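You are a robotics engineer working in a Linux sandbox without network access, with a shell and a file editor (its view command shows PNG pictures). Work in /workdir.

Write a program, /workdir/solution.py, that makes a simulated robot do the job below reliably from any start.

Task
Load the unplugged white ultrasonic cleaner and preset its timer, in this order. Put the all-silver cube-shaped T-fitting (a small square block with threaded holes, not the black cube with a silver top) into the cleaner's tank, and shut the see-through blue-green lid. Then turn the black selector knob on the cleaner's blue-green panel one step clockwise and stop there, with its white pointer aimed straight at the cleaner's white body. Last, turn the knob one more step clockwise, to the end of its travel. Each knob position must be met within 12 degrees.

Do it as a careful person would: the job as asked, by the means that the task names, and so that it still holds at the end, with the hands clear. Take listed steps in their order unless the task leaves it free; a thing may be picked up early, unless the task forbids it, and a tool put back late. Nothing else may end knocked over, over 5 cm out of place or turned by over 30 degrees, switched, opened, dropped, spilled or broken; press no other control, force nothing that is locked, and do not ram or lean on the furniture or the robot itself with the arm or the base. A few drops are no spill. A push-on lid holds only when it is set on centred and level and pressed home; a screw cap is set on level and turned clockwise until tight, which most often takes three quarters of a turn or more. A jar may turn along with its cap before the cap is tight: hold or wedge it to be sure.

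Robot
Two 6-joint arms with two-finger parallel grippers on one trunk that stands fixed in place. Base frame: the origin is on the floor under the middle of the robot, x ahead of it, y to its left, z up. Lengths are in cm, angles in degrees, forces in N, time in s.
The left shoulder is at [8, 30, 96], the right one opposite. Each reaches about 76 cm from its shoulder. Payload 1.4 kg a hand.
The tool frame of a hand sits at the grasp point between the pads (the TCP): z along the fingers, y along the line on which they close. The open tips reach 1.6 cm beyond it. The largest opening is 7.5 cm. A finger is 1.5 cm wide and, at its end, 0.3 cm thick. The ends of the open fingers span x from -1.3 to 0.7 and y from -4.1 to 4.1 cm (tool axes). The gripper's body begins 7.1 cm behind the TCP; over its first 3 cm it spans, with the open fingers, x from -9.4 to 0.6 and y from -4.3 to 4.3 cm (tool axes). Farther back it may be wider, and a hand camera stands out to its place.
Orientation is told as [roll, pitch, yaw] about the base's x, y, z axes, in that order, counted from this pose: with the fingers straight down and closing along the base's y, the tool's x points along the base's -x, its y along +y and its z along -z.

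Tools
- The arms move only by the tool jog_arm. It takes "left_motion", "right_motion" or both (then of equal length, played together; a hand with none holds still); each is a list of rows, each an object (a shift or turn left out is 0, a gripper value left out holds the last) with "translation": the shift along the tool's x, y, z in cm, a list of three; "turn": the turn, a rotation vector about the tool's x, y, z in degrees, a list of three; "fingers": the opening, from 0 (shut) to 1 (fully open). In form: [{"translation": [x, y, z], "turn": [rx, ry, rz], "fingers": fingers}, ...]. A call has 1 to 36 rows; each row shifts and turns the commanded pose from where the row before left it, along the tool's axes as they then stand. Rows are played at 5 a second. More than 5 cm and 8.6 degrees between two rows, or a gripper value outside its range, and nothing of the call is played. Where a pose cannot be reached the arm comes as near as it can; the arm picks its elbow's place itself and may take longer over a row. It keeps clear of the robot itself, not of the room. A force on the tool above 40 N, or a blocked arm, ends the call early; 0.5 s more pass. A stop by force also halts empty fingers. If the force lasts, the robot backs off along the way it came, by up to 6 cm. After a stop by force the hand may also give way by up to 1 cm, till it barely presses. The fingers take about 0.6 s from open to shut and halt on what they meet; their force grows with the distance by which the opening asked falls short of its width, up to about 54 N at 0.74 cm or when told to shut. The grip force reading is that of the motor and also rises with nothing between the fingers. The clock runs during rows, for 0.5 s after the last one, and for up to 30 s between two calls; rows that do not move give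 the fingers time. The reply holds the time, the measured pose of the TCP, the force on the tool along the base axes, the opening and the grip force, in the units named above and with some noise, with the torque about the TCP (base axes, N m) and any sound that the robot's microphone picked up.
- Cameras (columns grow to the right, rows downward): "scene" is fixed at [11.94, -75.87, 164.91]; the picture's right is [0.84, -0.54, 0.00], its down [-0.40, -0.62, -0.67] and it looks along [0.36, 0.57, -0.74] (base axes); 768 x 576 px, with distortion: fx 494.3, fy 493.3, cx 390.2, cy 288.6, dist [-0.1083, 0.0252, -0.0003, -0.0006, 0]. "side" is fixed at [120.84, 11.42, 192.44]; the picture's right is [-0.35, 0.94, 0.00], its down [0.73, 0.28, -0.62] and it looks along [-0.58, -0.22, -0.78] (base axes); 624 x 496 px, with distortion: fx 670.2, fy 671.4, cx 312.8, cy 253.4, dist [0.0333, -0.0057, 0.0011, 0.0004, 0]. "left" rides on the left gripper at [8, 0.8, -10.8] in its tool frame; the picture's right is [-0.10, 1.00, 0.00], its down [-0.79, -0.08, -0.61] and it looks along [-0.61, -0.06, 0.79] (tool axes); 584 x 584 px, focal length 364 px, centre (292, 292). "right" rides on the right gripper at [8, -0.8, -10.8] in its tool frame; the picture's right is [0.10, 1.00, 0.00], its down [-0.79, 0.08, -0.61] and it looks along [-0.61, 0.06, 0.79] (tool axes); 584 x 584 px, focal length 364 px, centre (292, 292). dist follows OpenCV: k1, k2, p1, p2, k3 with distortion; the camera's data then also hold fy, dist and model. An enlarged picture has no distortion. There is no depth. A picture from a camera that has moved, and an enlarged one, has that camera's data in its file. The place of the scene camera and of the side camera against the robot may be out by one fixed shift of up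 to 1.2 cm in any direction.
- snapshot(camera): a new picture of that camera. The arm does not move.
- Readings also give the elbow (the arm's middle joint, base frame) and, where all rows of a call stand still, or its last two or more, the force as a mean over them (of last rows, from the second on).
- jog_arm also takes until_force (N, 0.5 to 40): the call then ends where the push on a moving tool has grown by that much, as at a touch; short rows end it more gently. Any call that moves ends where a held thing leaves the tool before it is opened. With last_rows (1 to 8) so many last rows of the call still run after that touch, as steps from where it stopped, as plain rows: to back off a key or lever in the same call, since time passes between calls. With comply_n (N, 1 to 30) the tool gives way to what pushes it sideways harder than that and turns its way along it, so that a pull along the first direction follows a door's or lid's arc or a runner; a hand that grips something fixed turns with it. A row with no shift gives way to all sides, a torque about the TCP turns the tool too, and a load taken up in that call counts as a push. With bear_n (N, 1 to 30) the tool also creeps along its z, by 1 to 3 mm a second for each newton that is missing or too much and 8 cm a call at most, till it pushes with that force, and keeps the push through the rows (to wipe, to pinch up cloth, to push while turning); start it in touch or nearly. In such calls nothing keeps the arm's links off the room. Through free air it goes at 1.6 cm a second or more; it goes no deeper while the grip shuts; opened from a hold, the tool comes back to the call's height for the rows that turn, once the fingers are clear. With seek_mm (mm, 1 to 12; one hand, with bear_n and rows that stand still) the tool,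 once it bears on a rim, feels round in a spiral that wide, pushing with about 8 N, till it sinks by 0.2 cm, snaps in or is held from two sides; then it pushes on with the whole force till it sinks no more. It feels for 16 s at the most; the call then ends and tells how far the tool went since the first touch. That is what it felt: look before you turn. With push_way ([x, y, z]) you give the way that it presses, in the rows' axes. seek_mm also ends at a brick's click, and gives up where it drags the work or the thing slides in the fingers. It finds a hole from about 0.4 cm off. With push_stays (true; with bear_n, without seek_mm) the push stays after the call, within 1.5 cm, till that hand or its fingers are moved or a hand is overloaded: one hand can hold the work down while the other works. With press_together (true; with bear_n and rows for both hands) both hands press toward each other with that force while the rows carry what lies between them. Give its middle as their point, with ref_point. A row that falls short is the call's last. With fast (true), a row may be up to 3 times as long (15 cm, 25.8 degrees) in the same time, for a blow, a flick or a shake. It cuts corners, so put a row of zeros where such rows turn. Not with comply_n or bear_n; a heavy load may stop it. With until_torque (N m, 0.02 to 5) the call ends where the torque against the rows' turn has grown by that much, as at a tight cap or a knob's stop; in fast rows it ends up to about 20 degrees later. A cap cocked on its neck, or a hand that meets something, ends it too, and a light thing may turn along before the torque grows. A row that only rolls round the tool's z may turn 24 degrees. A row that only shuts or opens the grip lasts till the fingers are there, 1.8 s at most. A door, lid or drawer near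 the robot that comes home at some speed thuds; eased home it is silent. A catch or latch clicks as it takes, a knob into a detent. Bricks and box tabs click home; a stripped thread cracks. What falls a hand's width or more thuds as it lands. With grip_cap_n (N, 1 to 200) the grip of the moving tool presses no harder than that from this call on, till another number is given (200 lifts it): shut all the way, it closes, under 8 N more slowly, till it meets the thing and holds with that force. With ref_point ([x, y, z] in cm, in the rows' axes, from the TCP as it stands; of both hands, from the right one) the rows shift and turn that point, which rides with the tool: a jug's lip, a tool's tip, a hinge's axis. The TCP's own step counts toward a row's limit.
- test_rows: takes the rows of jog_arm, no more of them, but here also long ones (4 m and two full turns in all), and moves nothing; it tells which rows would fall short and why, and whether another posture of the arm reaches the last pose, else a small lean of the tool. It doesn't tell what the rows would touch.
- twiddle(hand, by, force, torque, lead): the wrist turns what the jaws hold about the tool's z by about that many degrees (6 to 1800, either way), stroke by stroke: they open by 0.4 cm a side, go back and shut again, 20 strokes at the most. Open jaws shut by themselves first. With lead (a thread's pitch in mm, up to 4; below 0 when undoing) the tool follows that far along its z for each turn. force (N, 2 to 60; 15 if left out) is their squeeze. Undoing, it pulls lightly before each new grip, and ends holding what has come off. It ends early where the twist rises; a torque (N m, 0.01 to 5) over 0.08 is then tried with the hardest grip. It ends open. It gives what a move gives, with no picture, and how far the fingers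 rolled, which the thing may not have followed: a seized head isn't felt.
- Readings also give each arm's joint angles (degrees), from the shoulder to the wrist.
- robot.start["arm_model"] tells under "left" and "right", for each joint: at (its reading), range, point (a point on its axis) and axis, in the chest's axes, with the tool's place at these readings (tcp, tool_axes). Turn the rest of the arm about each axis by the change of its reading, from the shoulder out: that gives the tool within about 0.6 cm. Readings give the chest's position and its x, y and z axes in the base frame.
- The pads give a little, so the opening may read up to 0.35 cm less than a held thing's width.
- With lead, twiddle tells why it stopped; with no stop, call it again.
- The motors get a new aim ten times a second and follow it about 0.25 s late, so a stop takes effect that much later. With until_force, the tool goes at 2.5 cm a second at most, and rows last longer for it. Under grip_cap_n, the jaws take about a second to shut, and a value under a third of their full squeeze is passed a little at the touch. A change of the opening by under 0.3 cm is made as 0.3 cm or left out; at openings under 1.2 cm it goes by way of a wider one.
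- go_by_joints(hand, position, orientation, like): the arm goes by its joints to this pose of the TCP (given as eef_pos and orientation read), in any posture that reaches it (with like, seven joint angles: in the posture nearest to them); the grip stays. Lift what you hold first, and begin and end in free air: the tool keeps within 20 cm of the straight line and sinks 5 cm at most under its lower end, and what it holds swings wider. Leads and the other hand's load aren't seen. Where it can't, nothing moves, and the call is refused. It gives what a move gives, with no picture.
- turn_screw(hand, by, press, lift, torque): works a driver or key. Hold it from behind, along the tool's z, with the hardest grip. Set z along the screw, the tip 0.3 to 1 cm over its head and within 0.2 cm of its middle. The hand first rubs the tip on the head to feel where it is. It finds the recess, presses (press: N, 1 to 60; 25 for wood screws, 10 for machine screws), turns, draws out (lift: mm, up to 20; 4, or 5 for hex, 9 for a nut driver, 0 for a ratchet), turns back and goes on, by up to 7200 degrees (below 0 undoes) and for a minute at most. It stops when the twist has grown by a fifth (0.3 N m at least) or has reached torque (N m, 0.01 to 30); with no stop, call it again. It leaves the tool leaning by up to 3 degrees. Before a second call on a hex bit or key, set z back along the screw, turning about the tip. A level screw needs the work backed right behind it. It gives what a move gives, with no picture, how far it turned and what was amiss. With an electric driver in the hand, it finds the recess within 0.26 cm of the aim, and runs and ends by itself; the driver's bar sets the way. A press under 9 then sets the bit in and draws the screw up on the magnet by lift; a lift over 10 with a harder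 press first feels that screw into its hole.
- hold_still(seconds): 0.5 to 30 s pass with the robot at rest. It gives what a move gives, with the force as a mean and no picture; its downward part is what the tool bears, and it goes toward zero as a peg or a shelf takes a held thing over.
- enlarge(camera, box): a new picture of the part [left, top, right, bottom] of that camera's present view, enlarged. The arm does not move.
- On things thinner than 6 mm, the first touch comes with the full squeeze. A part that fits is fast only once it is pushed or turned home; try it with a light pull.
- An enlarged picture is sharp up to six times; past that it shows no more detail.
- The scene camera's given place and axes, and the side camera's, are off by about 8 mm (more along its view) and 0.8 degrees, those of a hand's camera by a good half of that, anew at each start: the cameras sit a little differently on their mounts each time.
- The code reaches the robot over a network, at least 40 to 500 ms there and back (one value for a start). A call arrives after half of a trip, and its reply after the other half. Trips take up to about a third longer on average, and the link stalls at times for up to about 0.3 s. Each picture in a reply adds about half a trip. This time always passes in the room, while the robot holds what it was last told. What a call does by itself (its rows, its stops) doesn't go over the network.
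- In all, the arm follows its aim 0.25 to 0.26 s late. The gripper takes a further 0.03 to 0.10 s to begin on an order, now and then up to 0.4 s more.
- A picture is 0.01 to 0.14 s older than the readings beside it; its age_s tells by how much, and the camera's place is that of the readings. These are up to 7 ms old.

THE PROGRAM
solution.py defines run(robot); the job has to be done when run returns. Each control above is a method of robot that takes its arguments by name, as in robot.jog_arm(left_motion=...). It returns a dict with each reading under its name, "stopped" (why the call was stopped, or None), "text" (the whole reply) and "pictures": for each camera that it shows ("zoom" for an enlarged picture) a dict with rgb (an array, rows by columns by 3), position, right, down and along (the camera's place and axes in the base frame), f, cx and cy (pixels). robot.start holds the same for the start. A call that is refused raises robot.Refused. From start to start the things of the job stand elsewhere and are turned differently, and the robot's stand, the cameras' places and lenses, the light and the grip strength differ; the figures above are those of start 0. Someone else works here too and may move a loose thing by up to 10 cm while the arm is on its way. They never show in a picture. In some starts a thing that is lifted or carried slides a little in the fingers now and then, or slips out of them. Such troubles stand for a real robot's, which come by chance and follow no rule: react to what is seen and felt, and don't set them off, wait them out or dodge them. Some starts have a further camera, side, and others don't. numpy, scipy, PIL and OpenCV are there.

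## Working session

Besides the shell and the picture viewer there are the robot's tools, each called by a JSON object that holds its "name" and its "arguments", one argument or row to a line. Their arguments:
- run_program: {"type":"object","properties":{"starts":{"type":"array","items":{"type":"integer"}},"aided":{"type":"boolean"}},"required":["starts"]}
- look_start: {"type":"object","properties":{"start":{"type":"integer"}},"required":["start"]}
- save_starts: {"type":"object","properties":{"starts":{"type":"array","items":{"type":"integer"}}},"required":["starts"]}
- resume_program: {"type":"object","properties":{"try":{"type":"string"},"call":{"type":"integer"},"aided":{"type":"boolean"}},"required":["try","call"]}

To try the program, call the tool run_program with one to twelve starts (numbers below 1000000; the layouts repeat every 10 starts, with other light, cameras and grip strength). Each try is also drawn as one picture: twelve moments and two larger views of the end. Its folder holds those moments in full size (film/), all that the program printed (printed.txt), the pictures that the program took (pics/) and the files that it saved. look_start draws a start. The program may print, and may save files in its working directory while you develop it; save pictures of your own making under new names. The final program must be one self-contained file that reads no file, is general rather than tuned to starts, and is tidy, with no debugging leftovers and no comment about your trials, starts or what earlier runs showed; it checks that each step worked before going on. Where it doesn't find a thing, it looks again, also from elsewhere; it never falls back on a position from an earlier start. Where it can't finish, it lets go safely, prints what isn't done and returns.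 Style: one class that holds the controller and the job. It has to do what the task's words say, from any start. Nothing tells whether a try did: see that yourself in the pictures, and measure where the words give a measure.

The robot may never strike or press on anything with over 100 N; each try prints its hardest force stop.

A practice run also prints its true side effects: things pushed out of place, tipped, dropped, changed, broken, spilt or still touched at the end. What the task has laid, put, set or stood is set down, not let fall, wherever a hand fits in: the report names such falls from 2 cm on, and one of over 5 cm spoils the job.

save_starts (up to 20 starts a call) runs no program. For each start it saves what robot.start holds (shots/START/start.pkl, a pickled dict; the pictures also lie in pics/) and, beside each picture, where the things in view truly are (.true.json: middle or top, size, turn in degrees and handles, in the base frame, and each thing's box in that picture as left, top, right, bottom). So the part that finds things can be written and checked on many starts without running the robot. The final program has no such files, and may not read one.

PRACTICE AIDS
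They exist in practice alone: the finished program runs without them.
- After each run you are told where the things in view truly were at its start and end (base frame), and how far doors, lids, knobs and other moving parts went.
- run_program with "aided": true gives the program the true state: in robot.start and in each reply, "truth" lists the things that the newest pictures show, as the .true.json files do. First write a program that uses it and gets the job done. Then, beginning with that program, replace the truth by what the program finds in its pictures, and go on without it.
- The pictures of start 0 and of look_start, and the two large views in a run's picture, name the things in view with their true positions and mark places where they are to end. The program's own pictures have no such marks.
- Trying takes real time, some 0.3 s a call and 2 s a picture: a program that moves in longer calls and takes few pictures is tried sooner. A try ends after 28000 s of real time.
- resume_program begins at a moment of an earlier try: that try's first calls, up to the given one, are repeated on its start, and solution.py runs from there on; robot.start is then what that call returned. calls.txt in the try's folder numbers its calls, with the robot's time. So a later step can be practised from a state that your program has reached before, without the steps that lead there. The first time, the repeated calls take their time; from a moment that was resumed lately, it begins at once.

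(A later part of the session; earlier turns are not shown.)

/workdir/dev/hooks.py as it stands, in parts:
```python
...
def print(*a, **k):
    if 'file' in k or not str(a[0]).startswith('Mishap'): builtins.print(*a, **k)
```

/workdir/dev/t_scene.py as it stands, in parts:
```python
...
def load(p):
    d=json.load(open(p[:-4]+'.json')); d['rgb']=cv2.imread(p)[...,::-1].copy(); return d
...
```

```bash
cd /workdir && sed -n 1,20p solution.py && sed -n 464,500p solution.py && sed -n 1095,1325p solution.py
```

```text
"""Put the silver T-fitting into the ultrasonic cleaner, shut the lid and preset the timer.

Lengths are in cm and angles in degrees. A pose is a 4 x 4 matrix; the helpers also take
stacks of poses. The cleaner's shape is known, so every picture of it both locates it and
calibrates the camera and the arm that took the picture.
"""
from collections import namedtuple

import cv2
import numpy as np
from numpy.linalg import inv, norm
from scipy.optimize import least_squares
from scipy.spatial.transform import Rotation

HANDS = ("left", "right")
OTHER = {"left": "right", "right": "left"}


# ---------------------------------------------------------------- poses

        scores.append((edge_strength(image, pixels, normals, colours, 2) * visible(picture, pixels)).mean())
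    return angles[np.argmax(scores)], max(scores)


def read_pointer(picture, camera):
    """The angle of the knob's pointer, clockwise from straight at the body, or None."""
    step = 0.025
    view, seen = plan_view(picture, camera, shift(*KNOB, KNOB_TOP), 1.8, step)
    white = np.log(blur(view, 0.8).min(-1) + 10)
    stripe = cv2.morphologyEx(white, cv2.MORPH_TOPHAT, cv2.getStructuringElement(cv2.MORPH_ELLIPSE, (15, 15)))
    places = np.moveaxis(np.indices(white.shape), 0, -1) * step - 1.8
    inner = np.where(seen & (norm(places, axis=-1) < 0.7), stripe, 0)
    labels = cv2.connectedComponents((stripe > 0.6 * inner.max()).astype(np.uint8))[1]
    points = places[labels == labels.flat[inner.argmax()]]
    if inner.max() < 0.2 or len(points) < 40:
        return None
    variances, axes = np.linalg.eigh(np.cov(points.T))
    width, length = np.sqrt(12 * variances)
    way = axes[:, 1] * np.sign(axes[:, 1] @ points.mean(0))
    if width > 0.35 or not 0.5 < length < 1.1 or norm(points.mean(0) - 0.72 * way) > 0.45:
        return None
    return bearing(way[::-1])


# ---------------------------------------------------------------- seeing the fitting
# Its sides mirror the table, but the face on top shows as a bright rounded rectangle, while the
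# tops of the other fittings are round. A face is told by its half sizes, the darkness of its
# threaded hole and its height over the table.

UPRIGHT = [((1.06, 1.06), 0.6, FITTING_HEIGHT)]
TUMBLED = UPRIGHT + [((1.06, 1.06), 0, FITTING_HEIGHT),
                     ((1.05, 0.9), 0.7, FITTING_WIDTH), ((1.05, 0.9), 0, FITTING_WIDTH)]
ROUND_TOPS = [(0.82, 0), (0.92, 0), (0.9, 1), (1.1, 1)]
HOLE_RADIUS, PATTERN_RADIUS = 0.56, 1.8
Sighting = namedtuple("Sighting", "score pose face")


        return False

    # ------------------------------------------------------------ the fitting

    def begin(self, plan, gap=None):
        """Bring a hand to the first pose of a plan, which is also where it goes back to after a mishap."""
        if gap:
            self.set_gap(plan.hand, gap)
        self.travel(plan.hand, self.solve(plan.hand, plan.poses[0]))
        self.refuge = plan.hand, plan.poses[0]

    def withdraw(self):
        (hand, pose), self.refuge = self.refuge, None
        self.slide(hand, pose)

    def squeezes(self, hand):
        return self.reading[f"{hand}_grasp_force"] > 3

    def grips(self, hand):
        """Whether the fingers hold something as wide as the fitting or the knob."""
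        return self.squeezes(hand) and 1.5 < self.gap(hand) < 3.1

    def release(self, hand):
        self.set_gap(hand, max(RELEASE_GAP, self.gap(hand) + 0.7))

    def pick_fitting(self, able, favour):
        """Find the fitting and lift it, favouring the hands that are able to reach into the tank."""
        plan = self.find_fitting({hand: favour * (hand in able) for hand in HANDS})
        _, hand, poses = plan
        if hand not in able and self.free_spots is None:
            self.free_spots = self.find_free_spots(hand)
        self.begin(plan, PICK_GAP)
        for height in (2.4, 0):
            poses = self.recheck_fitting(hand) @ poses
            self.settle(hand, shift(z=height) @ poses[-1])
        self.refuge, self.faces = (hand, poses[0]), TUMBLED
        self.set_gap(hand, 0, grip_cap_n=200)
        if not self.grips(hand):
            raise RuntimeError("the fingers missed the fitting")
        self.holder, self.pick = hand, plan._replace(poses=poses)
        self.withdraw()

    def set_down(self, pose):
        """Lower the fitting to a pose of the tool, let go of it and go back up."""
        hand = self.holder
        self.settle(hand, pose, 0.35)
        if not self.grips(hand):
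            raise RuntimeError("the fitting left the fingers")
        self.release(hand)
        self.let_go()
        self.known_places.append(self.fitting[:3, 3])
        self.withdraw()

    def let_go(self):
        """Note that the fitting has left the hand and lies about under it."""
        tool = self.tool(self.holder) @ shift(*PAD)
        self.holder, self.fitting = None, shift(*tool[:2, 3], self.table()) @ turn("z", bearing(tool[:, 1]))

    def load_tank(self):
        """Set the fitting down in the tank; if need be, one hand passes it to the other by way of the table."""
        lost = self.pick and not self.holder
        if lost and norm((self.fitting - self.cleaner())[:2, 3]) < 14 and self.tank_is_loaded():
            return
        reach = {hand: self.plan_tank(hand, BEST_LEAN).score for hand in HANDS}
        able = [hand for hand in HANDS if reach[hand] >= min(0.4, max(reach.values()) - 0.15)]
        if not self.holder:
            self.pick_fitting(able, 0.25)
        if self.holder not in able and self.free_spots is not None:
            plan = best_of((self.plan_handover(self.holder, spot) for spot in self.free_spots), "the free place")
            self.begin(plan)
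            self.set_down(plan.poses[-1])
            self.pick_fitting(able, 9)
        plan = best_of([self.plan_tank(self.holder, lean_of(self.pick.poses[-1]))], "the tank")
        self.begin(plan)
        self.set_down(self.corrected(plan)[-1])
        if not self.tank_is_loaded():
            raise RuntimeError("the fitting is not seen in the tank")

    def corrected(self, plan):
        """A plan's poses after a last look at the cleaner."""
        before = self.cleaner()
        self.check_cleaner(plan.hand)
        return self.cleaner() @ inv(before) @ plan.poses

    # ------------------------------------------------------------ the lid

    def look_at_lid(self, hand):
        """The lid's angle."""
        self.aim_camera(hand, self.on_cleaner(), 30)
        for name in [hand, *self.fixed_cameras]:
            picture = self.photo(name, self.on_cleaner(), 20)
            if self.measure_cleaner(picture):
                angle, strength = read_lid(picture, inv(self.cleaner()) @ self.camera(picture))
                if strength > 0.2:
                    return angle if angle > 4 else 0
        raise RuntimeError("the lid is not seen")

    def shut_lid(self):
        """Lead the lid down between the open fingers, then draw the lower finger out from under it."""
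        for gap in LID_GAPS:
            plans = [self.plan_lid(hand, gap) for hand in sorted(HANDS, key=self.is_parked)]
            if max(plan.score for plan in plans) > 0.2:
                break
        hand = best_of(plans, "the lid").hand
        self.take_up(hand)
        plan = best_of([self.plan_lid(hand, gap)], "the lid")
        self.begin(plan, gap)
        _, near, *arc, home, out = self.corrected(plan)
        self.settle(hand, near, 0.4)
        self.slide(hand, arc[0])
        self.follow(hand, self.solve(hand, np.array(arc[1:])), 5)
        self.refuge = hand, shift(z=4) @ out
        self.slide(hand, home, 2)
        onto_rim = shift(z=home[2, 3] - self.tool(hand)[2, 3] - 0.4)
        self.slide(hand, onto_rim @ home, 1)
        self.slide(hand, onto_rim @ out, 1.5)
        self.lid = 0
        self.withdraw()
        self.lid = self.look_at_lid(hand)
        if self.lid:
            raise RuntimeError("the lid is still open")

    # ------------------------------------------------------------ the knob

    def look_at_knob(self, hand):
        """The pointer's angle, seen with the hand off the knob."""
        for twist in (0, -60, 60):
            self.aim_camera(hand, self.on_cleaner(*KNOB, KNOB_TOP), 22, twist, steep=True)
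            self.check_cleaner(hand)
            for name in [hand, *self.fixed_cameras]:
                picture = self.photo(name, self.on_cleaner(*KNOB, KNOB_TOP), 3.5)
                angle = read_pointer(picture, inv(self.cleaner()) @ self.camera(picture))
                if angle is not None and abs(angle) < 70:
                    return angle
        raise RuntimeError("the knob's pointer is not seen")

    def turn_knob(self, wanted):
        """Turn the knob clockwise by that angle, or by as much of it as there is room for."""
        for strokes in (1, 2, 3):
            plans = [self.plan_knob(hand, wanted / strokes) for hand in sorted(HANDS, key=self.is_parked)]
            if max(plan.score for plan in plans) > 0.4:
                break
        hand = best_of(plans, "the knob").hand
        self.take_up(hand)
        plan = best_of([self.plan_knob(hand, wanted / strokes)], "the knob")
        self.begin(plan, KNOB_GAP)
        _, grasp, *swing, above = self.corrected(plan)
        self.settle(hand, grasp)
        self.set_gap(hand, 0, grip_cap_n=15)
        if not self.grips(hand):
            raise RuntimeError("the fingers missed the knob")
        self.follow(hand, self.solve(hand, np.array(swing)), 4)
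        self.refuge = hand, above
        self.set_gap(hand, KNOB_GAP)
        self.withdraw()

    def set_knob(self, goal, beyond=0.0):
        """Turn the knob till its pointer is seen at the goal, aiming that far beyond it."""
        for _ in range(7):
            angle = self.look_at_knob(self.working_hand())
            if abs(goal - angle) < 5:
                return
            self.turn_knob(goal - angle + beyond)
        raise RuntimeError("the knob does not come to its step")

    # ------------------------------------------------------------ the whole job

    def prepare(self):
        """Calibrate the hands' cameras, clear the view and find the cleaner."""
        for hand in HANDS:
            if hand not in self.mount:
                fits = [self.calibrate_mount(hand)]
                self.follow(hand, np.array([self.joints(hand) - [0, 25, 0, 0, 0, 0], PARKED[hand]]))
                fits.append(self.calibrate_mount(hand))
                self.mount[hand] = max(fits, key=lambda fit: fit[0])[1]
        self.find_cleaner()

    def disengage(self):
        """Open any hand that does not hold the fitting, and go back to free air."""
        if self.holder and not self.grips(self.holder):
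            self.let_go()
        for hand in HANDS:
            if hand != self.holder and self.squeezes(hand):
                self.release(hand)
        if self.refuge:
            self.withdraw()

    def recover(self):
        """After a mishap: disengage and see where the cleaner stands."""
        self.disengage()
        if not any(self.measure_cleaner(self.photo(name, self.on_cleaner(), 17)) for name in self.fixed_cameras):
            self.find_cleaner()

    def stand_clear(self):
        """Put the fitting back if it is still held, and raise both arms."""
        self.disengage()
        if self.holder:
            self.begin(self.pick)
            self.set_down(self.pick.poses[-1])
        self.park(*HANDS)

    def attempt(self, step):
        """Do a step, beginning it anew after each mishap; tells whether it got done."""
        for mishaps in range(7):
            try:
                if mishaps:
                    self.recover()
                step()
                return True
            except (RuntimeError, ValueError, cv2.error, self.robot.Refused) as mishap:
                print(f"Mishap: {mishap}.")
        return False

    def run(self):
        steps = {"finding the cleaner": self.prepare,
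                 "putting the fitting into the tank": self.load_tank,
                 "shutting the lid": self.shut_lid,
                 "turning the knob one step": lambda: self.set_knob(KNOB_STEPS[0]),
                 "turning the knob to its end": lambda: self.set_knob(KNOB_STEPS[1], beyond=2)}
        for done, step in enumerate(steps.values()):
            if not self.attempt(step):
                print("Not done:", ", ".join(list(steps)[done:]))
                break
        else:
            print("The fitting is in the tank, the lid is shut and the timer is set.")
        if not self.attempt(self.stand_clear):
            print("Not done: taking the hands clear")


def run(robot):
    CleanerJob(robot).run()
```

```bash
cd /workdir && for d in runs/019_*; do echo $d $(wc -l < $d/calls.txt) $(tail -1 $d/calls.txt) $(ls $d/pics/*_zoom.png | wc -l); done
```

```text
runs/019_start1000 100 100 165.3 s jog_arm 12
runs/019_start1011 121 121 207.4 s jog_arm 14
runs/019_start1022 100 100 177.9 s jog_arm 12
runs/019_start1033 155 155 282.6 s jog_arm 19
runs/019_start1044 98 98 176.6 s jog_arm 12
runs/019_start1055 100 100 189.2 s jog_arm 12
runs/019_start1066 143 143 228.0 s jog_arm 18
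runs/019_start1077 98 98 173.4 s jog_arm 12
runs/019_start1088 127 127 209.5 s jog_arm 17
runs/019_start1099 99 99 161.3 s jog_arm 12
```

```bash
cd /workdir && cat runs/019_start1033/pics/185_zoom.json; echo; cat runs/019_start1033/pics/174_zoom.json; echo; python3 - <<'E'
import glob,json
for d in sorted(glob.glob('runs/019_*')):
    print(d,[(f.split('/')[-1][:3],round(json.load(open(f)).get('f',0))) for f in sorted(glob.glob(d+'/pics/*_zoom.json'))])
E
sed -n 793,815p solution.py; sed -n 890,900p solution.py; grep -n "KNOB" solution.py | head -8
```

```text
{"position": [56.71, 14.94, 103.87], "right": [-0.9567, 0.0712, -0.2822], "down": [-0.0629, 0.896, 0.4394], "along": [0.2841, 0.4382, -0.8528], "f": 1769.0, "cx": 335.8, "cy": 1148.5, "age_s": 0.031}
{"position": [77.6, 53.91, 152.65], "right": [-0.9049, 0.4256, 0.0], "down": [0.2991, 0.6361, -0.7113], "along": [-0.3027, -0.6437, -0.7029], "f": 1436.5, "cx": 429.9, "cy": 86.7, "age_s": 0.025}
runs/019_start1000 [('009', 1796), ('023', 1078), ('025', 1061), ('026', 1241), ('029', 1072), ('034', 974), ('054', 804), ('080', 444), ('084', 1895), ('101', 1878), ('105', 1846), ('120', 1862)]
runs/019_start1011 [('009', 2058), ('024', 1111), ('025', 1129), ('026', 1249), ('030', 1041), ('037', 948), ('058', 892), ('078', 442), ('081', 1814), ('097', 1862), ('113', 1846), ('116', 1846), ('131', 1830), ('146', 1862)]
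runs/019_start1022 [('009', 1855), ('024', 1100), ('025', 1111), ('026', 1344), ('030', 1083), ('036', 960), ('055', 789), ('082', 441), ('086', 1846), ('104', 1862), ('107', 1846), ('122', 1846)]
runs/019_start1033 [('009', 1426), ('024', 1094), ('025', 1241), ('026', 1234), ('030', 1078), ('034', 978), ('054', 923), ('081', 440), ('085', 1862), ('101', 1769), ('117', 1769), ('121', 1436), ('133', 1769), ('136', 1799), ('153', 1769), ('157', 1442), ('170', 1769), ('174', 1436), ('185', 1769)]
runs/019_start1044 [('009', 2073), ('024', 1100), ('025', 1193), ('026', 1234), ('030', 1041), ('034', 931), ('054', 801), ('073', 443), ('076', 1878), ('102', 1862), ('105', 1799), ('120', 1878)]
runs/019_start1055 [('009', 1455), ('024', 1078), ('025', 1166), ('026', 1227), ('030', 1141), ('036', 1020), ('056', 798), ('074', 438), ('078', 1862), ('103', 1846), ('106', 1862), ('121', 1862)]
runs/019_start1066 [('009', 2363), ('023', 1083), ('024', 1193), ('025', 1051), ('031', 1001), ('037', 907), ('067', 1106), ('068', 1106), ('069', 1123), ('074', 1106), ('079', 960), ('097', 750), ('114', 440), ('118', 1878), ('134', 1846), ('137', 1846), ('152', 1846), ('168', 1754)]
runs/019_start1077 [('009', 1422), ('024', 1106), ('025', 1302), ('026', 1179), ('030', 1094), ('034', 952), ('053', 761), ('071', 442), ('075', 1862), ('099', 1846), ('103', 1830), ('118', 1846)]
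runs/019_start1088 [('009', 1656), ('023', 1051), ('025', 992), ('026', 1454), ('032', 1089), ('036', 965), ('066', 1083), ('067', 1123), ('068', 1056), ('072', 1129), ('077', 1006), ('096', 801), ('113', 439), ('116', 1830), ('133', 1862), ('136', 1862), ('151', 1878)]
runs/019_start1099 [('009', 2541), ('023', 1078), ('025', 1193), ('026', 1051), ('029', 1094), ('035', 974), ('054', 755), ('072', 440), ('076', 1846), ('101', 1878), ('104', 1862), ('119', 1862)]
    # ------------------------------------------------------------ looking

    def photo(self, name, target=None, radius=None):
        """A new picture, enlarged to that radius round a point if one is given."""
        def tagged(picture):
            picture = dict(picture, camera=name)
            if name in HANDS:
                picture["joints"] = self.read_joints(name)
                picture["mask"] = gripper_mask(picture, self.mount[name], self.gap(name), self.holder == name)
            else:
                arms = [(self.base(hand), self.joints(hand)) for hand in HANDS]
                picture["mask"] = arm_mask(picture, self.camera(picture), arms)
            return picture

        if target is None:
            return tagged(self.robot.snapshot(camera=name)["pictures"][name])
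        whole = tagged(self.robot.start["pictures"][name])
        camera, size = self.camera(whole), np.array(whole["rgb"].shape[1::-1])
        half = np.clip(radius * whole["f"] / norm(target - camera[:3, 3]), size[1] / 12, size[1] / 2)
        middle = project(whole, camera, target).clip(half, size - half)
        box = np.concatenate([middle - half, middle + half]).astype(int).tolist()
        return tagged(self.robot.enlarge(camera=name, box=box)["pictures"]["zoom"])

        raise RuntimeError("the cleaner was not found")

    def check_cleaner(self, *hands):
        """Make sure that the cleaner still stands where it stood, by these hands' cameras or a fixed one."""
        self.loosen("cleaner", [0.1, 0.1, 0, 0.4])
        if not (any(self.measure_cleaner(self.photo(hand)) for hand in hands)
                or any(self.measure_cleaner(self.photo(name, self.on_cleaner(), 17)) for name in self.fixed_cameras)):
            raise RuntimeError("the cleaner is not seen where it stood")

    def take_up(self, hand):
        """Let this arm alone work from now on. The first time, calibrate it by views of the cleaner."""
167:KNOB, KNOB_RADIUS, KNOB_TOP = (-4.0, -9.05), 1.15, 6.7
172:KNOB_STEPS = (0.0, 50.0)  # the pointer's angle, clockwise from straight at the body
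201:    return prism_distance(points, KNOB, [KNOB_RADIUS] * 2, KNOB_RADIUS, 0, KNOB_TOP)
387:            (rings(KNOB, KNOB_RADIUS, (PANEL_TOP, KNOB_TOP)), BLACK),
402:    knob = (np.hypot(x - KNOB[0], y - KNOB[1]) < KNOB_RADIUS - 0.1) & (z < KNOB_TOP - 0.1)
471:    view, seen = plan_view(picture, camera, shift(*KNOB, KNOB_TOP), 1.8, step)
571:KNOB_GAP, PICK_GAP, RELEASE_GAP = 3.4, 3.7, 3.2
835:        cost += (self.table() + KNOB_TOP + 2 - poses[:, 0, 2, 3]).clip(0)
```

```bash
cd /workdir && cat > dev/midstop.py <<'E'
import glob,json,sys,cv2,numpy as np
rows=[]
for d in sorted(glob.glob(sys.argv[1])):
    fs=sorted(glob.glob(d+'/pics/*_zoom.json'))
    js=[json.load(open(f)) for f in fs]
    lid=max(i for i,j in enumerate(js) if j['f']<500)
    tiles=[]
    for f,j in list(zip(fs,js))[lid+1:]:
        if j['position'][2]>130 or j['f']<1500: continue
        im=cv2.imread(f[:-4]+'png'); h,w=im.shape[:2]
        R=np.array([j['right'],j['down'],j['along']]); p=np.array(j['position'])
        ray=R.T@np.array([(w/2-j['cx'])/j['f'],(h/2-j['cy'])/j['f'],1]); ray/=np.linalg.norm(ray)
        c=p+22*ray
        n=200; u=np.linspace(4,-4,n)
        X,Y=np.meshgrid(u,u,indexing='ij')
        P=np.stack([c[0]+X,c[1]+Y,np.full_like(X,c[2])],-1)
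        q=(P-p)@R.T
        mx=(q[...,0]/q[...,2]*j['f']+j['cx']).astype('f'); my=(q[...,1]/q[...,2]*j['f']+j['cy']).astype('f')
        t=cv2.remap(cv2.GaussianBlur(im,(0,0),1),mx,my,cv2.INTER_LINEAR)
        cv2.putText(t,d.split('start')[1]+':'+f.split('/')[-1][:3],(2,12),0,.45,(0,255,255),1)
        tiles.append(t)
    tiles+= [np.zeros((200,200,3),np.uint8)]*(8-len(tiles))
    rows.append(np.hstack(tiles[:8]))
cv2.imwrite('/tmp/mid_a.png',np.vstack(rows[:5])); cv2.imwrite('/tmp/mid_b.png',np.vstack(rows[5:]))
E
python3 dev/midstop.py 'runs/019_*'
```

```text
(no output)
```

View /tmp/mid_a.png

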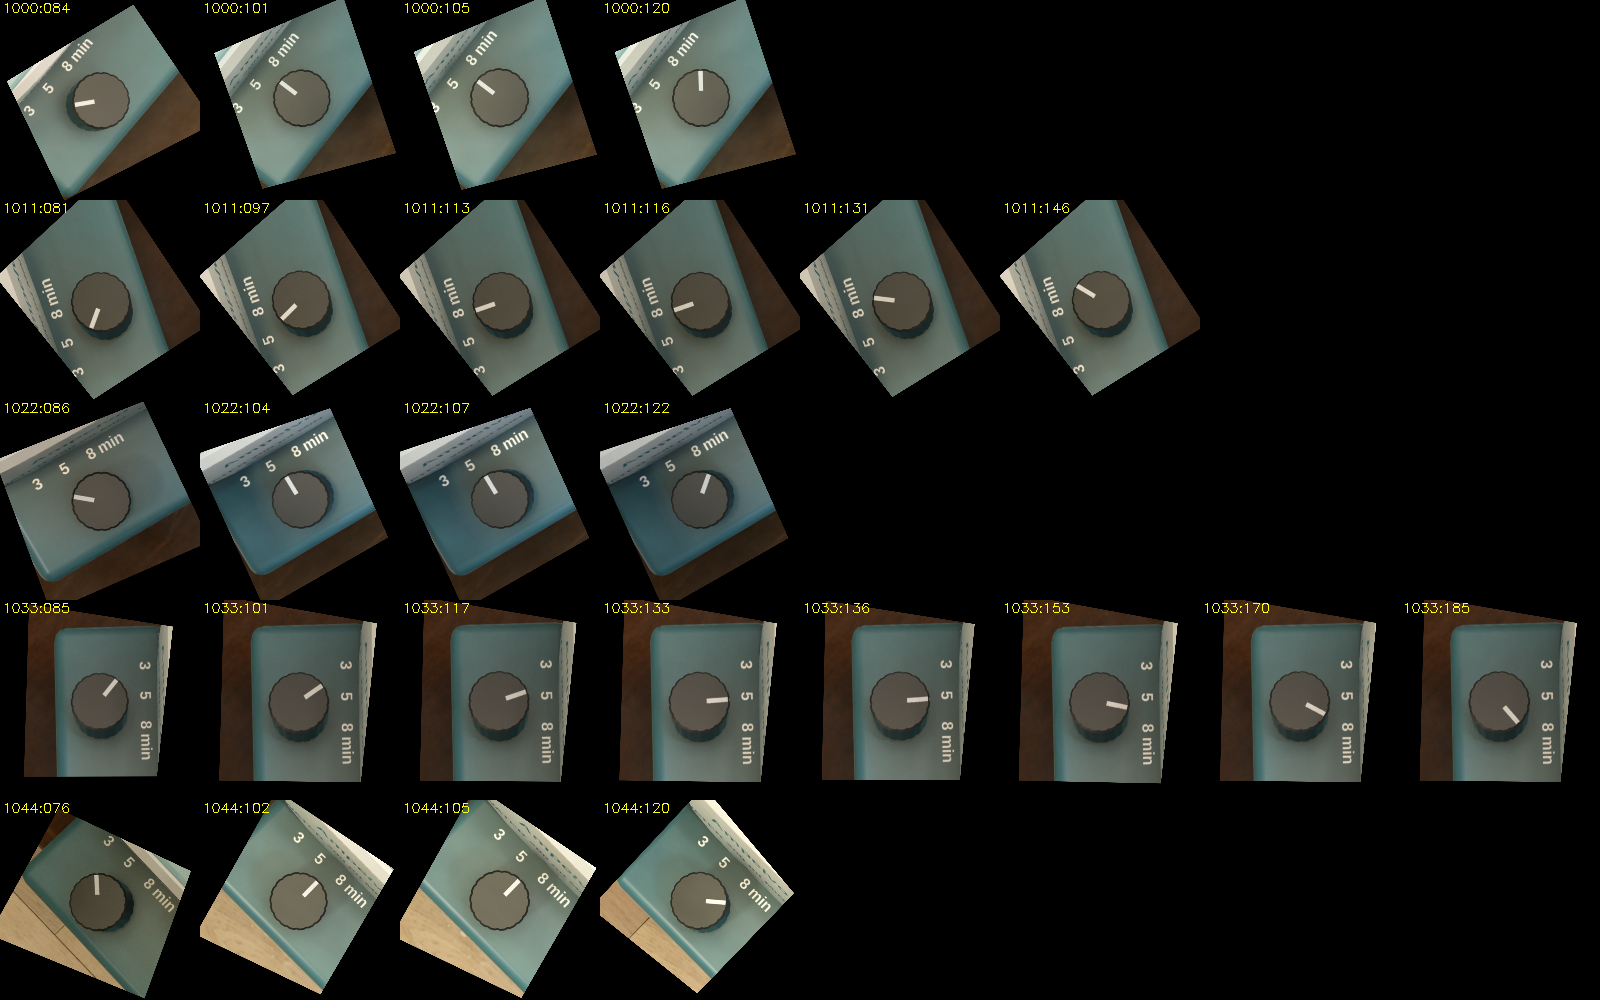

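View /tmp/mid_b.png

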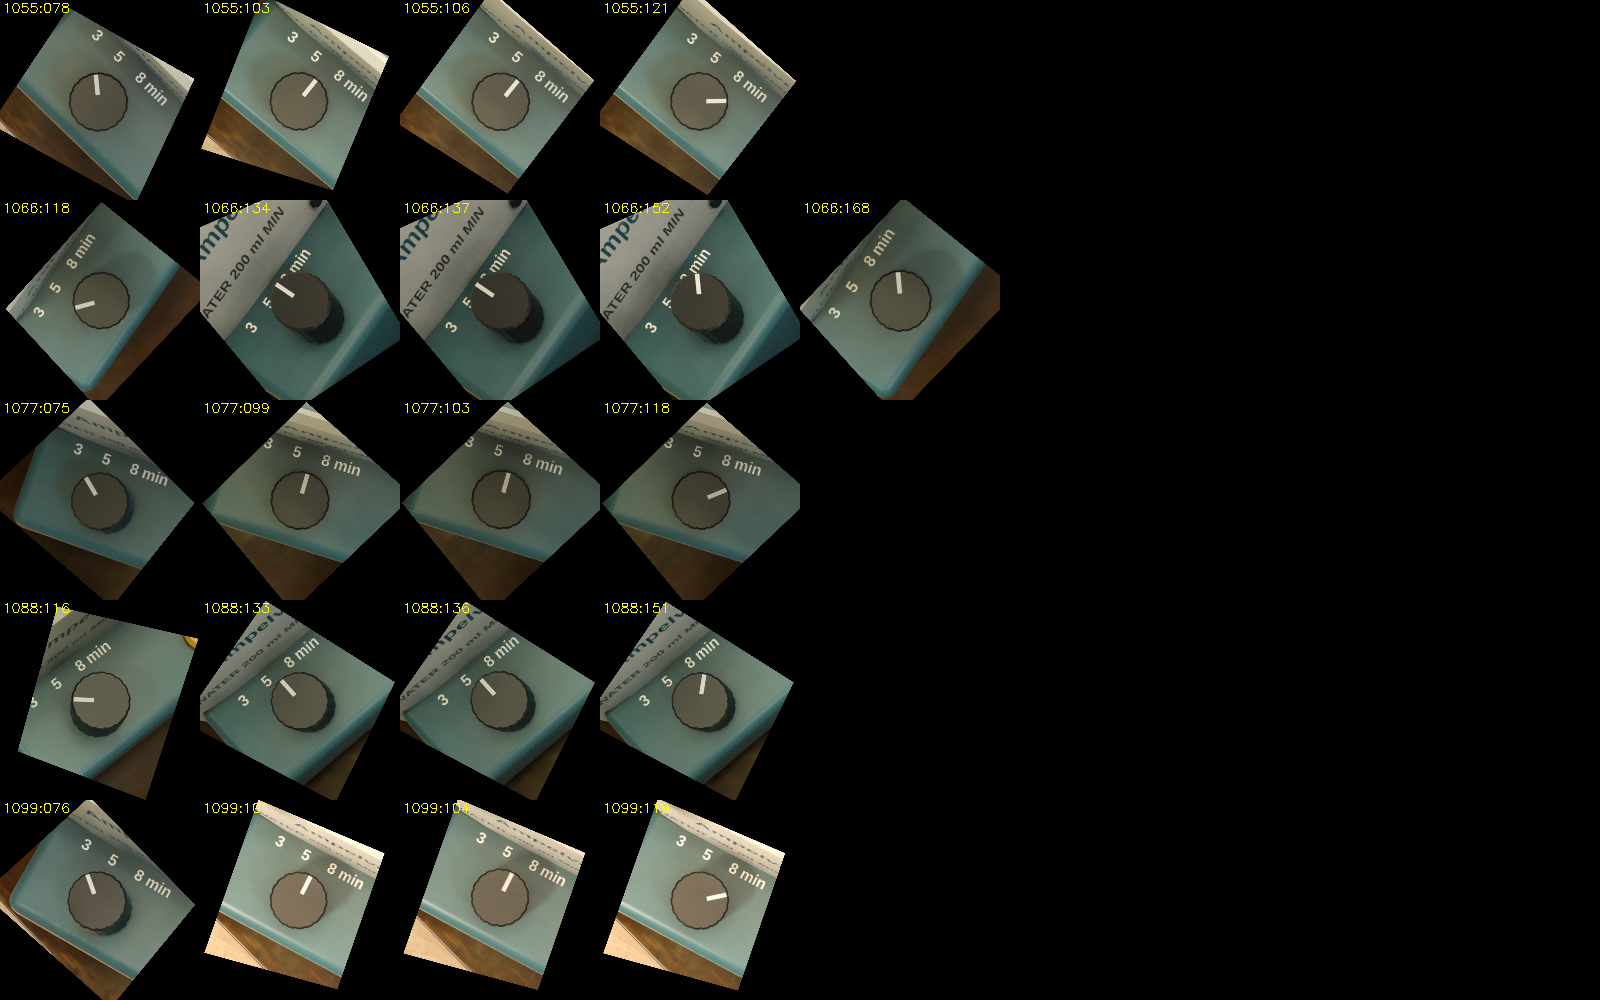

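{"name": "run_program", "arguments": {
  "starts": [20310,31421,42532,53643,64754,75865,86976,97087,108198,219209,320315,431427],
  "aided": false
}}

```text
start 20310: the program ran to its end; ended at 209 s after 113 calls; force stops 0; side effects: none; picture: runs/020_start20310/film.png
truly, at the start (base frame, cm): tee fitting middle [64.2, -38.0, 77.0], turned -127.0 degrees; ultrasonic cleaner middle [57.7, -6.8, 81.4], turned -41.0 degrees; cleaner lid middle [65.0, 1.4, 93.7], turned to 105.0 degrees (shut 0.0, open 105.0); cleaner timer dial middle [50.3, -9.3, 81.9], turned to -50.0 degrees (shut -50.0, open 50.0); zip bag middle [37.3, -52.3, 76.4], turned -135.0 degrees; zip bag middle [39.5, -50.8, 76.5], turned -135.0 degrees; zip bag middle [43.5, -49.4, 76.6], turned -135.0 degrees; zip bag middle [40.7, -46.6, 76.6], turned -136.0 degrees; zip bag middle [42.2, -50.5, 77.0], turned -139.0 degrees; zip bag middle [45.3, -44.7, 76.4], turned -135.0 degrees; foil pouch middle [49.0, -66.0, 76.9], turned -136.0 degrees; fitting collar middle [51.2, -50.7, 77.6], turned 175.0 degrees; wide compression fitting middle [51.2, -50.7, 77.1], turned 175.0 degrees; foil pouch middle [52.6, -59.3, 77.0], turned -135.0 degrees; fitting collar middle [52.7, -48.4, 77.6], turned 30.0 degrees; fitting collar middle [46.7, -38.6, 77.6], turned -135.0 degrees
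truly, at the end (base frame, cm): tee fitting middle [60.7, -4.1, 82.0], turned -130.0 degrees; ultrasonic cleaner middle [57.7, -6.8, 81.4], turned -41.0 degrees; cleaner lid middle [59.1, -5.2, 87.3], turned to -0.0 degrees (shut 0.0, open 105.0); cleaner timer dial middle [50.3, -9.3, 81.9], turned to 50.0 degrees (shut -50.0, open 50.0); fitting collar middle [46.7, -38.6, 77.6], turned -135.0 degrees; zip bag middle [40.7, -46.6, 76.6], turned -136.0 degrees; barbed fitting middle [46.7, -38.6, 77.1], turned -135.0 degrees; fitting collar middle [48.1, -36.1, 77.4], turned -63.0 degrees; zip bag middle [42.2, -50.5, 77.0], turned -139.0 degrees; zip bag middle [45.3, -44.7, 76.4], turned -135.0 degrees; zip bag middle [39.5, -50.8, 76.5], turned -135.0 degrees; fitting collar middle [49.8, -37.9, 77.4], turned -35.0 degrees; hose fitting middle [48.1, -36.1, 76.9], turned -63.0 degrees; fitting collar middle [50.0, -34.0, 77.4], turned -61.0 degrees; zip bag middle [43.5, -49.4, 76.6], turned -135.0 degrees; hose fitting middle [49.8, -37.9, 76.9], turned -35.0 degrees
truly, parts that move: cleaner lid turns from 0 (shut) to 105 (open) degrees: 105 at the start, -0 to 105 on the way, -0 at the end; cleaner timer dial turns from -50 (shut) to 50 (open) degrees: -50 at the start, -50 to 50 on the way, 50 at the end; cleaner start button slides from 0 (shut) to 2 (open) mm: -0 at the start, -0 to -0 on the way, -0 at the end; elbow fitting swivel turns from 0 (shut) to 360 (open) degrees: -0 at the start, -0 to -0 on the way, -0 at the end; elbow fitting swivel turns from 0 (shut) to 360 (open) degrees: -0 at the start, -0 to -0 on the way, -0 at the end; elbow fitting swivel turns from 0 (shut) to 360 (open) degrees: -0 at the start, -0 to -0 on the way, -0 at the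 end; angled fitting swivel turns from 0 (shut) to 360 (open) degrees: 0 at the start, 0 to 0 on the way, 0 at the end; offset fitting swivel turns from 0 (shut) to 360 (open) degrees: 0 at the start, 0 to 0 on the way, 0 at the end
Mishap: the fitting is no longer where it lay.
The fitting is in the tank, the lid is shut and the timer is set.

start 31421: the program ran to its end; ended at 162 s after 117 calls; force stops 0; side effects: none; picture: runs/020_start31421/film.png
truly, at the start (base frame, cm): tee fitting middle [60.7, -34.5, 77.0], turned -127.0 degrees; ultrasonic cleaner middle [55.6, 5.5, 81.4], turned 18.0 degrees; cleaner lid middle [52.2, 15.9, 93.7], turned to 105.0 degrees (shut 0.0, open 105.0); cleaner timer dial middle [53.9, -2.3, 81.9], turned to -50.0 degrees (shut -50.0, open 50.0); zip bag middle [33.8, -48.7, 76.4], turned -135.0 degrees; zip bag middle [35.9, -47.3, 76.5], turned -135.0 degrees; zip bag middle [40.0, -45.9, 76.6], turned -135.0 degrees; zip bag middle [38.7, -47.0, 77.0], turned -139.0 degrees; zip bag middle [37.1, -43.0, 76.6], turned -136.0 degrees; zip bag middle [41.8, -41.2, 76.4], turned -135.0 degrees; foil pouch middle [45.5, -62.5, 76.9], turned -136.0 degrees; fitting collar middle [47.7, -47.1, 77.6], turned 175.0 degrees; wide compression fitting middle [47.7, -47.1, 77.1], turned 175.0 degrees; foil pouch middle [49.1, -55.8, 77.0], turned -135.0 degrees; fitting collar middle [49.2, -44.9, 77.6], turned 30.0 degrees; wide compression fitting middle [49.2, -44.9, 77.1], turned 30.0 degrees
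truly, at the end (base frame, cm): tee fitting middle [53.4, 7.3, 82.0], turned -163.0 degrees; ultrasonic cleaner middle [55.6, 5.5, 81.4], turned 18.0 degrees; cleaner lid middle [55.0, 7.5, 87.3], turned to -0.0 degrees (shut 0.0, open 105.0); cleaner timer dial middle [54.0, -2.3, 81.9], turned to 50.0 degrees (shut -50.0, open 50.0); fitting collar middle [43.1, -35.1, 77.6], turned -135.0 degrees; zip bag middle [38.7, -47.0, 77.0], turned -139.0 degrees; zip bag middle [37.1, -43.0, 76.6], turned -136.0 degrees; barbed fitting middle [43.1, -35.1, 77.1], turned -135.0 degrees; fitting collar middle [44.6, -32.5, 77.4], turned -63.0 degrees; zip bag middle [41.8, -41.2, 76.4], turned -135.0 degrees; fitting collar middle [46.2, -34.3, 77.4], turned -35.0 degrees; zip bag middle [35.9, -47.3, 76.5], turned -135.0 degrees; zip bag middle [40.0, -45.9, 76.6], turned -135.0 degrees; hose fitting middle [44.6, -32.5, 76.9], turned -63.0 degrees; hose fitting middle [46.2, -34.3, 76.9], turned -35.0 degrees; fitting collar middle [46.5, -30.5, 77.4], turned -61.0 degrees
truly, parts that move: cleaner lid turns from 0 (shut) to 105 (open) degrees: 105 at the start, -0 to 105 on the way, -0 at the end; cleaner timer dial turns from -50 (shut) to 50 (open) degrees: -50 at the start, -50 to 50 on the way, 50 at the end; cleaner start button slides from 0 (shut) to 2 (open) mm: -0 at the start, -0 to -0 on the way, -0 at the end; elbow fitting swivel turns from 0 (shut) to 360 (open) degrees: -0 at the start, -0 to -0 on the way, -0 at the end; elbow fitting swivel turns from 0 (shut) to 360 (open) degrees: -0 at the start, -0 to -0 on the way, -0 at the end; elbow fitting swivel turns from 0 (shut) to 360 (open) degrees: -0 at the start, -0 to -0 on the way, -0 at the end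; elbow fitting swivel turns from 0 (shut) to 360 (open) degrees: -0 at the start, -0 to -0 on the way, -0 at the end; angled fitting swivel turns from 0 (shut) to 360 (open) degrees: 0 at the start, 0 to 0 on the way, 0 at the end
The fitting is in the tank, the lid is shut and the timer is set.

start 42532: the program ran to its end; ended at 163 s after 100 calls; force stops 0; side effects: none; picture: runs/020_start42532/film.png
truly, at the start (base frame, cm): tee fitting middle [60.7, -34.5, 77.0], turned -127.0 degrees; ultrasonic cleaner middle [48.1, -4.5, 81.4], turned -57.0 degrees; cleaner lid middle [57.3, 1.5, 93.7], turned to 105.0 degrees (shut 0.0, open 105.0); cleaner timer dial middle [40.3, -4.9, 81.9], turned to -50.0 degrees (shut -50.0, open 50.0); zip bag middle [33.8, -48.7, 76.4], turned -135.0 degrees; zip bag middle [35.9, -47.3, 76.5], turned -135.0 degrees; zip bag middle [40.0, -45.9, 76.6], turned -135.0 degrees; zip bag middle [38.7, -47.0, 77.0], turned -139.0 degrees; zip bag middle [37.1, -43.0, 76.6], turned -136.0 degrees; foil pouch middle [45.5, -62.5, 76.9], turned -136.0 degrees; zip bag middle [41.8, -41.2, 76.4], turned -135.0 degrees; foil pouch middle [49.1, -55.8, 77.0], turned -135.0 degrees; fitting collar middle [47.7, -47.1, 77.6], turned 175.0 degrees; wide compression fitting middle [47.7, -47.1, 77.1], turned 175.0 degrees; foil pouch middle [51.0, -63.1, 77.0], turned -136.0 degrees; fitting collar middle [49.2, -44.9, 77.6], turned 30.0 degrees
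truly, at the end (base frame, cm): tee fitting middle [50.3, -3.1, 82.0], turned -148.0 degrees; ultrasonic cleaner middle [48.1, -4.5, 81.4], turned -57.0 degrees; cleaner lid middle [49.9, -3.4, 87.3], turned to -0.0 degrees (shut 0.0, open 105.0); cleaner timer dial middle [40.2, -4.9, 81.9], turned to 50.0 degrees (shut -50.0, open 50.0); fitting collar middle [43.1, -35.1, 77.6], turned -135.0 degrees; zip bag middle [37.1, -43.0, 76.6], turned -136.0 degrees; zip bag middle [38.7, -47.0, 77.0], turned -139.0 degrees; barbed fitting middle [43.1, -35.1, 77.1], turned -135.0 degrees; fitting collar middle [44.6, -32.5, 77.4], turned -63.0 degrees; zip bag middle [41.8, -41.2, 76.4], turned -135.0 degrees; fitting collar middle [46.2, -34.3, 77.4], turned -35.0 degrees; zip bag middle [35.9, -47.3, 76.5], turned -135.0 degrees; zip bag middle [40.0, -45.9, 76.6], turned -135.0 degrees; hose fitting middle [44.6, -32.5, 76.9], turned -63.0 degrees; fitting collar middle [46.5, -30.5, 77.4], turned -61.0 degrees; hose fitting middle [46.2, -34.3, 76.9], turned -35.0 degrees
truly, parts that move: cleaner lid turns from 0 (shut) to 105 (open) degrees: 105 at the start, -0 to 105 on the way, -0 at the end; cleaner timer dial turns from -50 (shut) to 50 (open) degrees: -50 at the start, -50 to 50 on the way, 50 at the end; cleaner start button slides from 0 (shut) to 2 (open) mm: -0 at the start, -0 to -0 on the way, -0 at the end; elbow fitting swivel turns from 0 (shut) to 360 (open) degrees: -0 at the start, -0 to -0 on the way, -0 at the end; elbow fitting swivel turns from 0 (shut) to 360 (open) degrees: -0 at the start, -0 to -0 on the way, -0 at the end; elbow fitting swivel turns from 0 (shut) to 360 (open) degrees: -0 at the start, -0 to -0 on the way, -0 at the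 end; angled fitting swivel turns from 0 (shut) to 360 (open) degrees: 0 at the start, 0 to 0 on the way, 0 at the end
The fitting is in the tank, the lid is shut and the timer is set.

start 53643: the program ran to its end; ended at 402 s after 198 calls; force stops 0; side effects: none; picture: runs/020_start53643/film.png
truly, at the start (base frame, cm): tee fitting middle [64.2, -31.0, 77.0], turned -127.0 degrees; ultrasonic cleaner middle [59.4, 8.0, 81.5], turned -180.0 degrees; cleaner lid middle [59.4, -3.0, 93.7], turned to 105.0 degrees (shut 0.0, open 105.0); cleaner timer dial middle [63.4, 14.8, 82.0], turned to -50.0 degrees (shut -50.0, open 50.0); fitting collar middle [46.7, -31.6, 77.6], turned -135.0 degrees; barbed fitting middle [46.7, -31.6, 77.1], turned -135.0 degrees; fitting collar middle [48.1, -29.0, 77.4], turned -63.0 degrees; hose fitting middle [48.1, -29.0, 76.9], turned -63.0 degrees; zip bag middle [45.3, -37.7, 76.4], turned -135.0 degrees; fitting collar middle [49.8, -30.8, 77.4], turned -35.0 degrees; zip bag middle [40.7, -39.5, 76.6], turned -136.0 degrees; fitting collar middle [50.0, -27.0, 77.4], turned -61.0 degrees; hose fitting middle [49.8, -30.8, 76.9], turned -35.0 degrees; zip bag middle [42.2, -43.5, 77.0], turned -139.0 degrees; hose fitting middle [50.0, -27.0, 76.9], turned -61.0 degrees; fitting collar middle [51.6, -28.7, 77.4], turned -33.0 degrees
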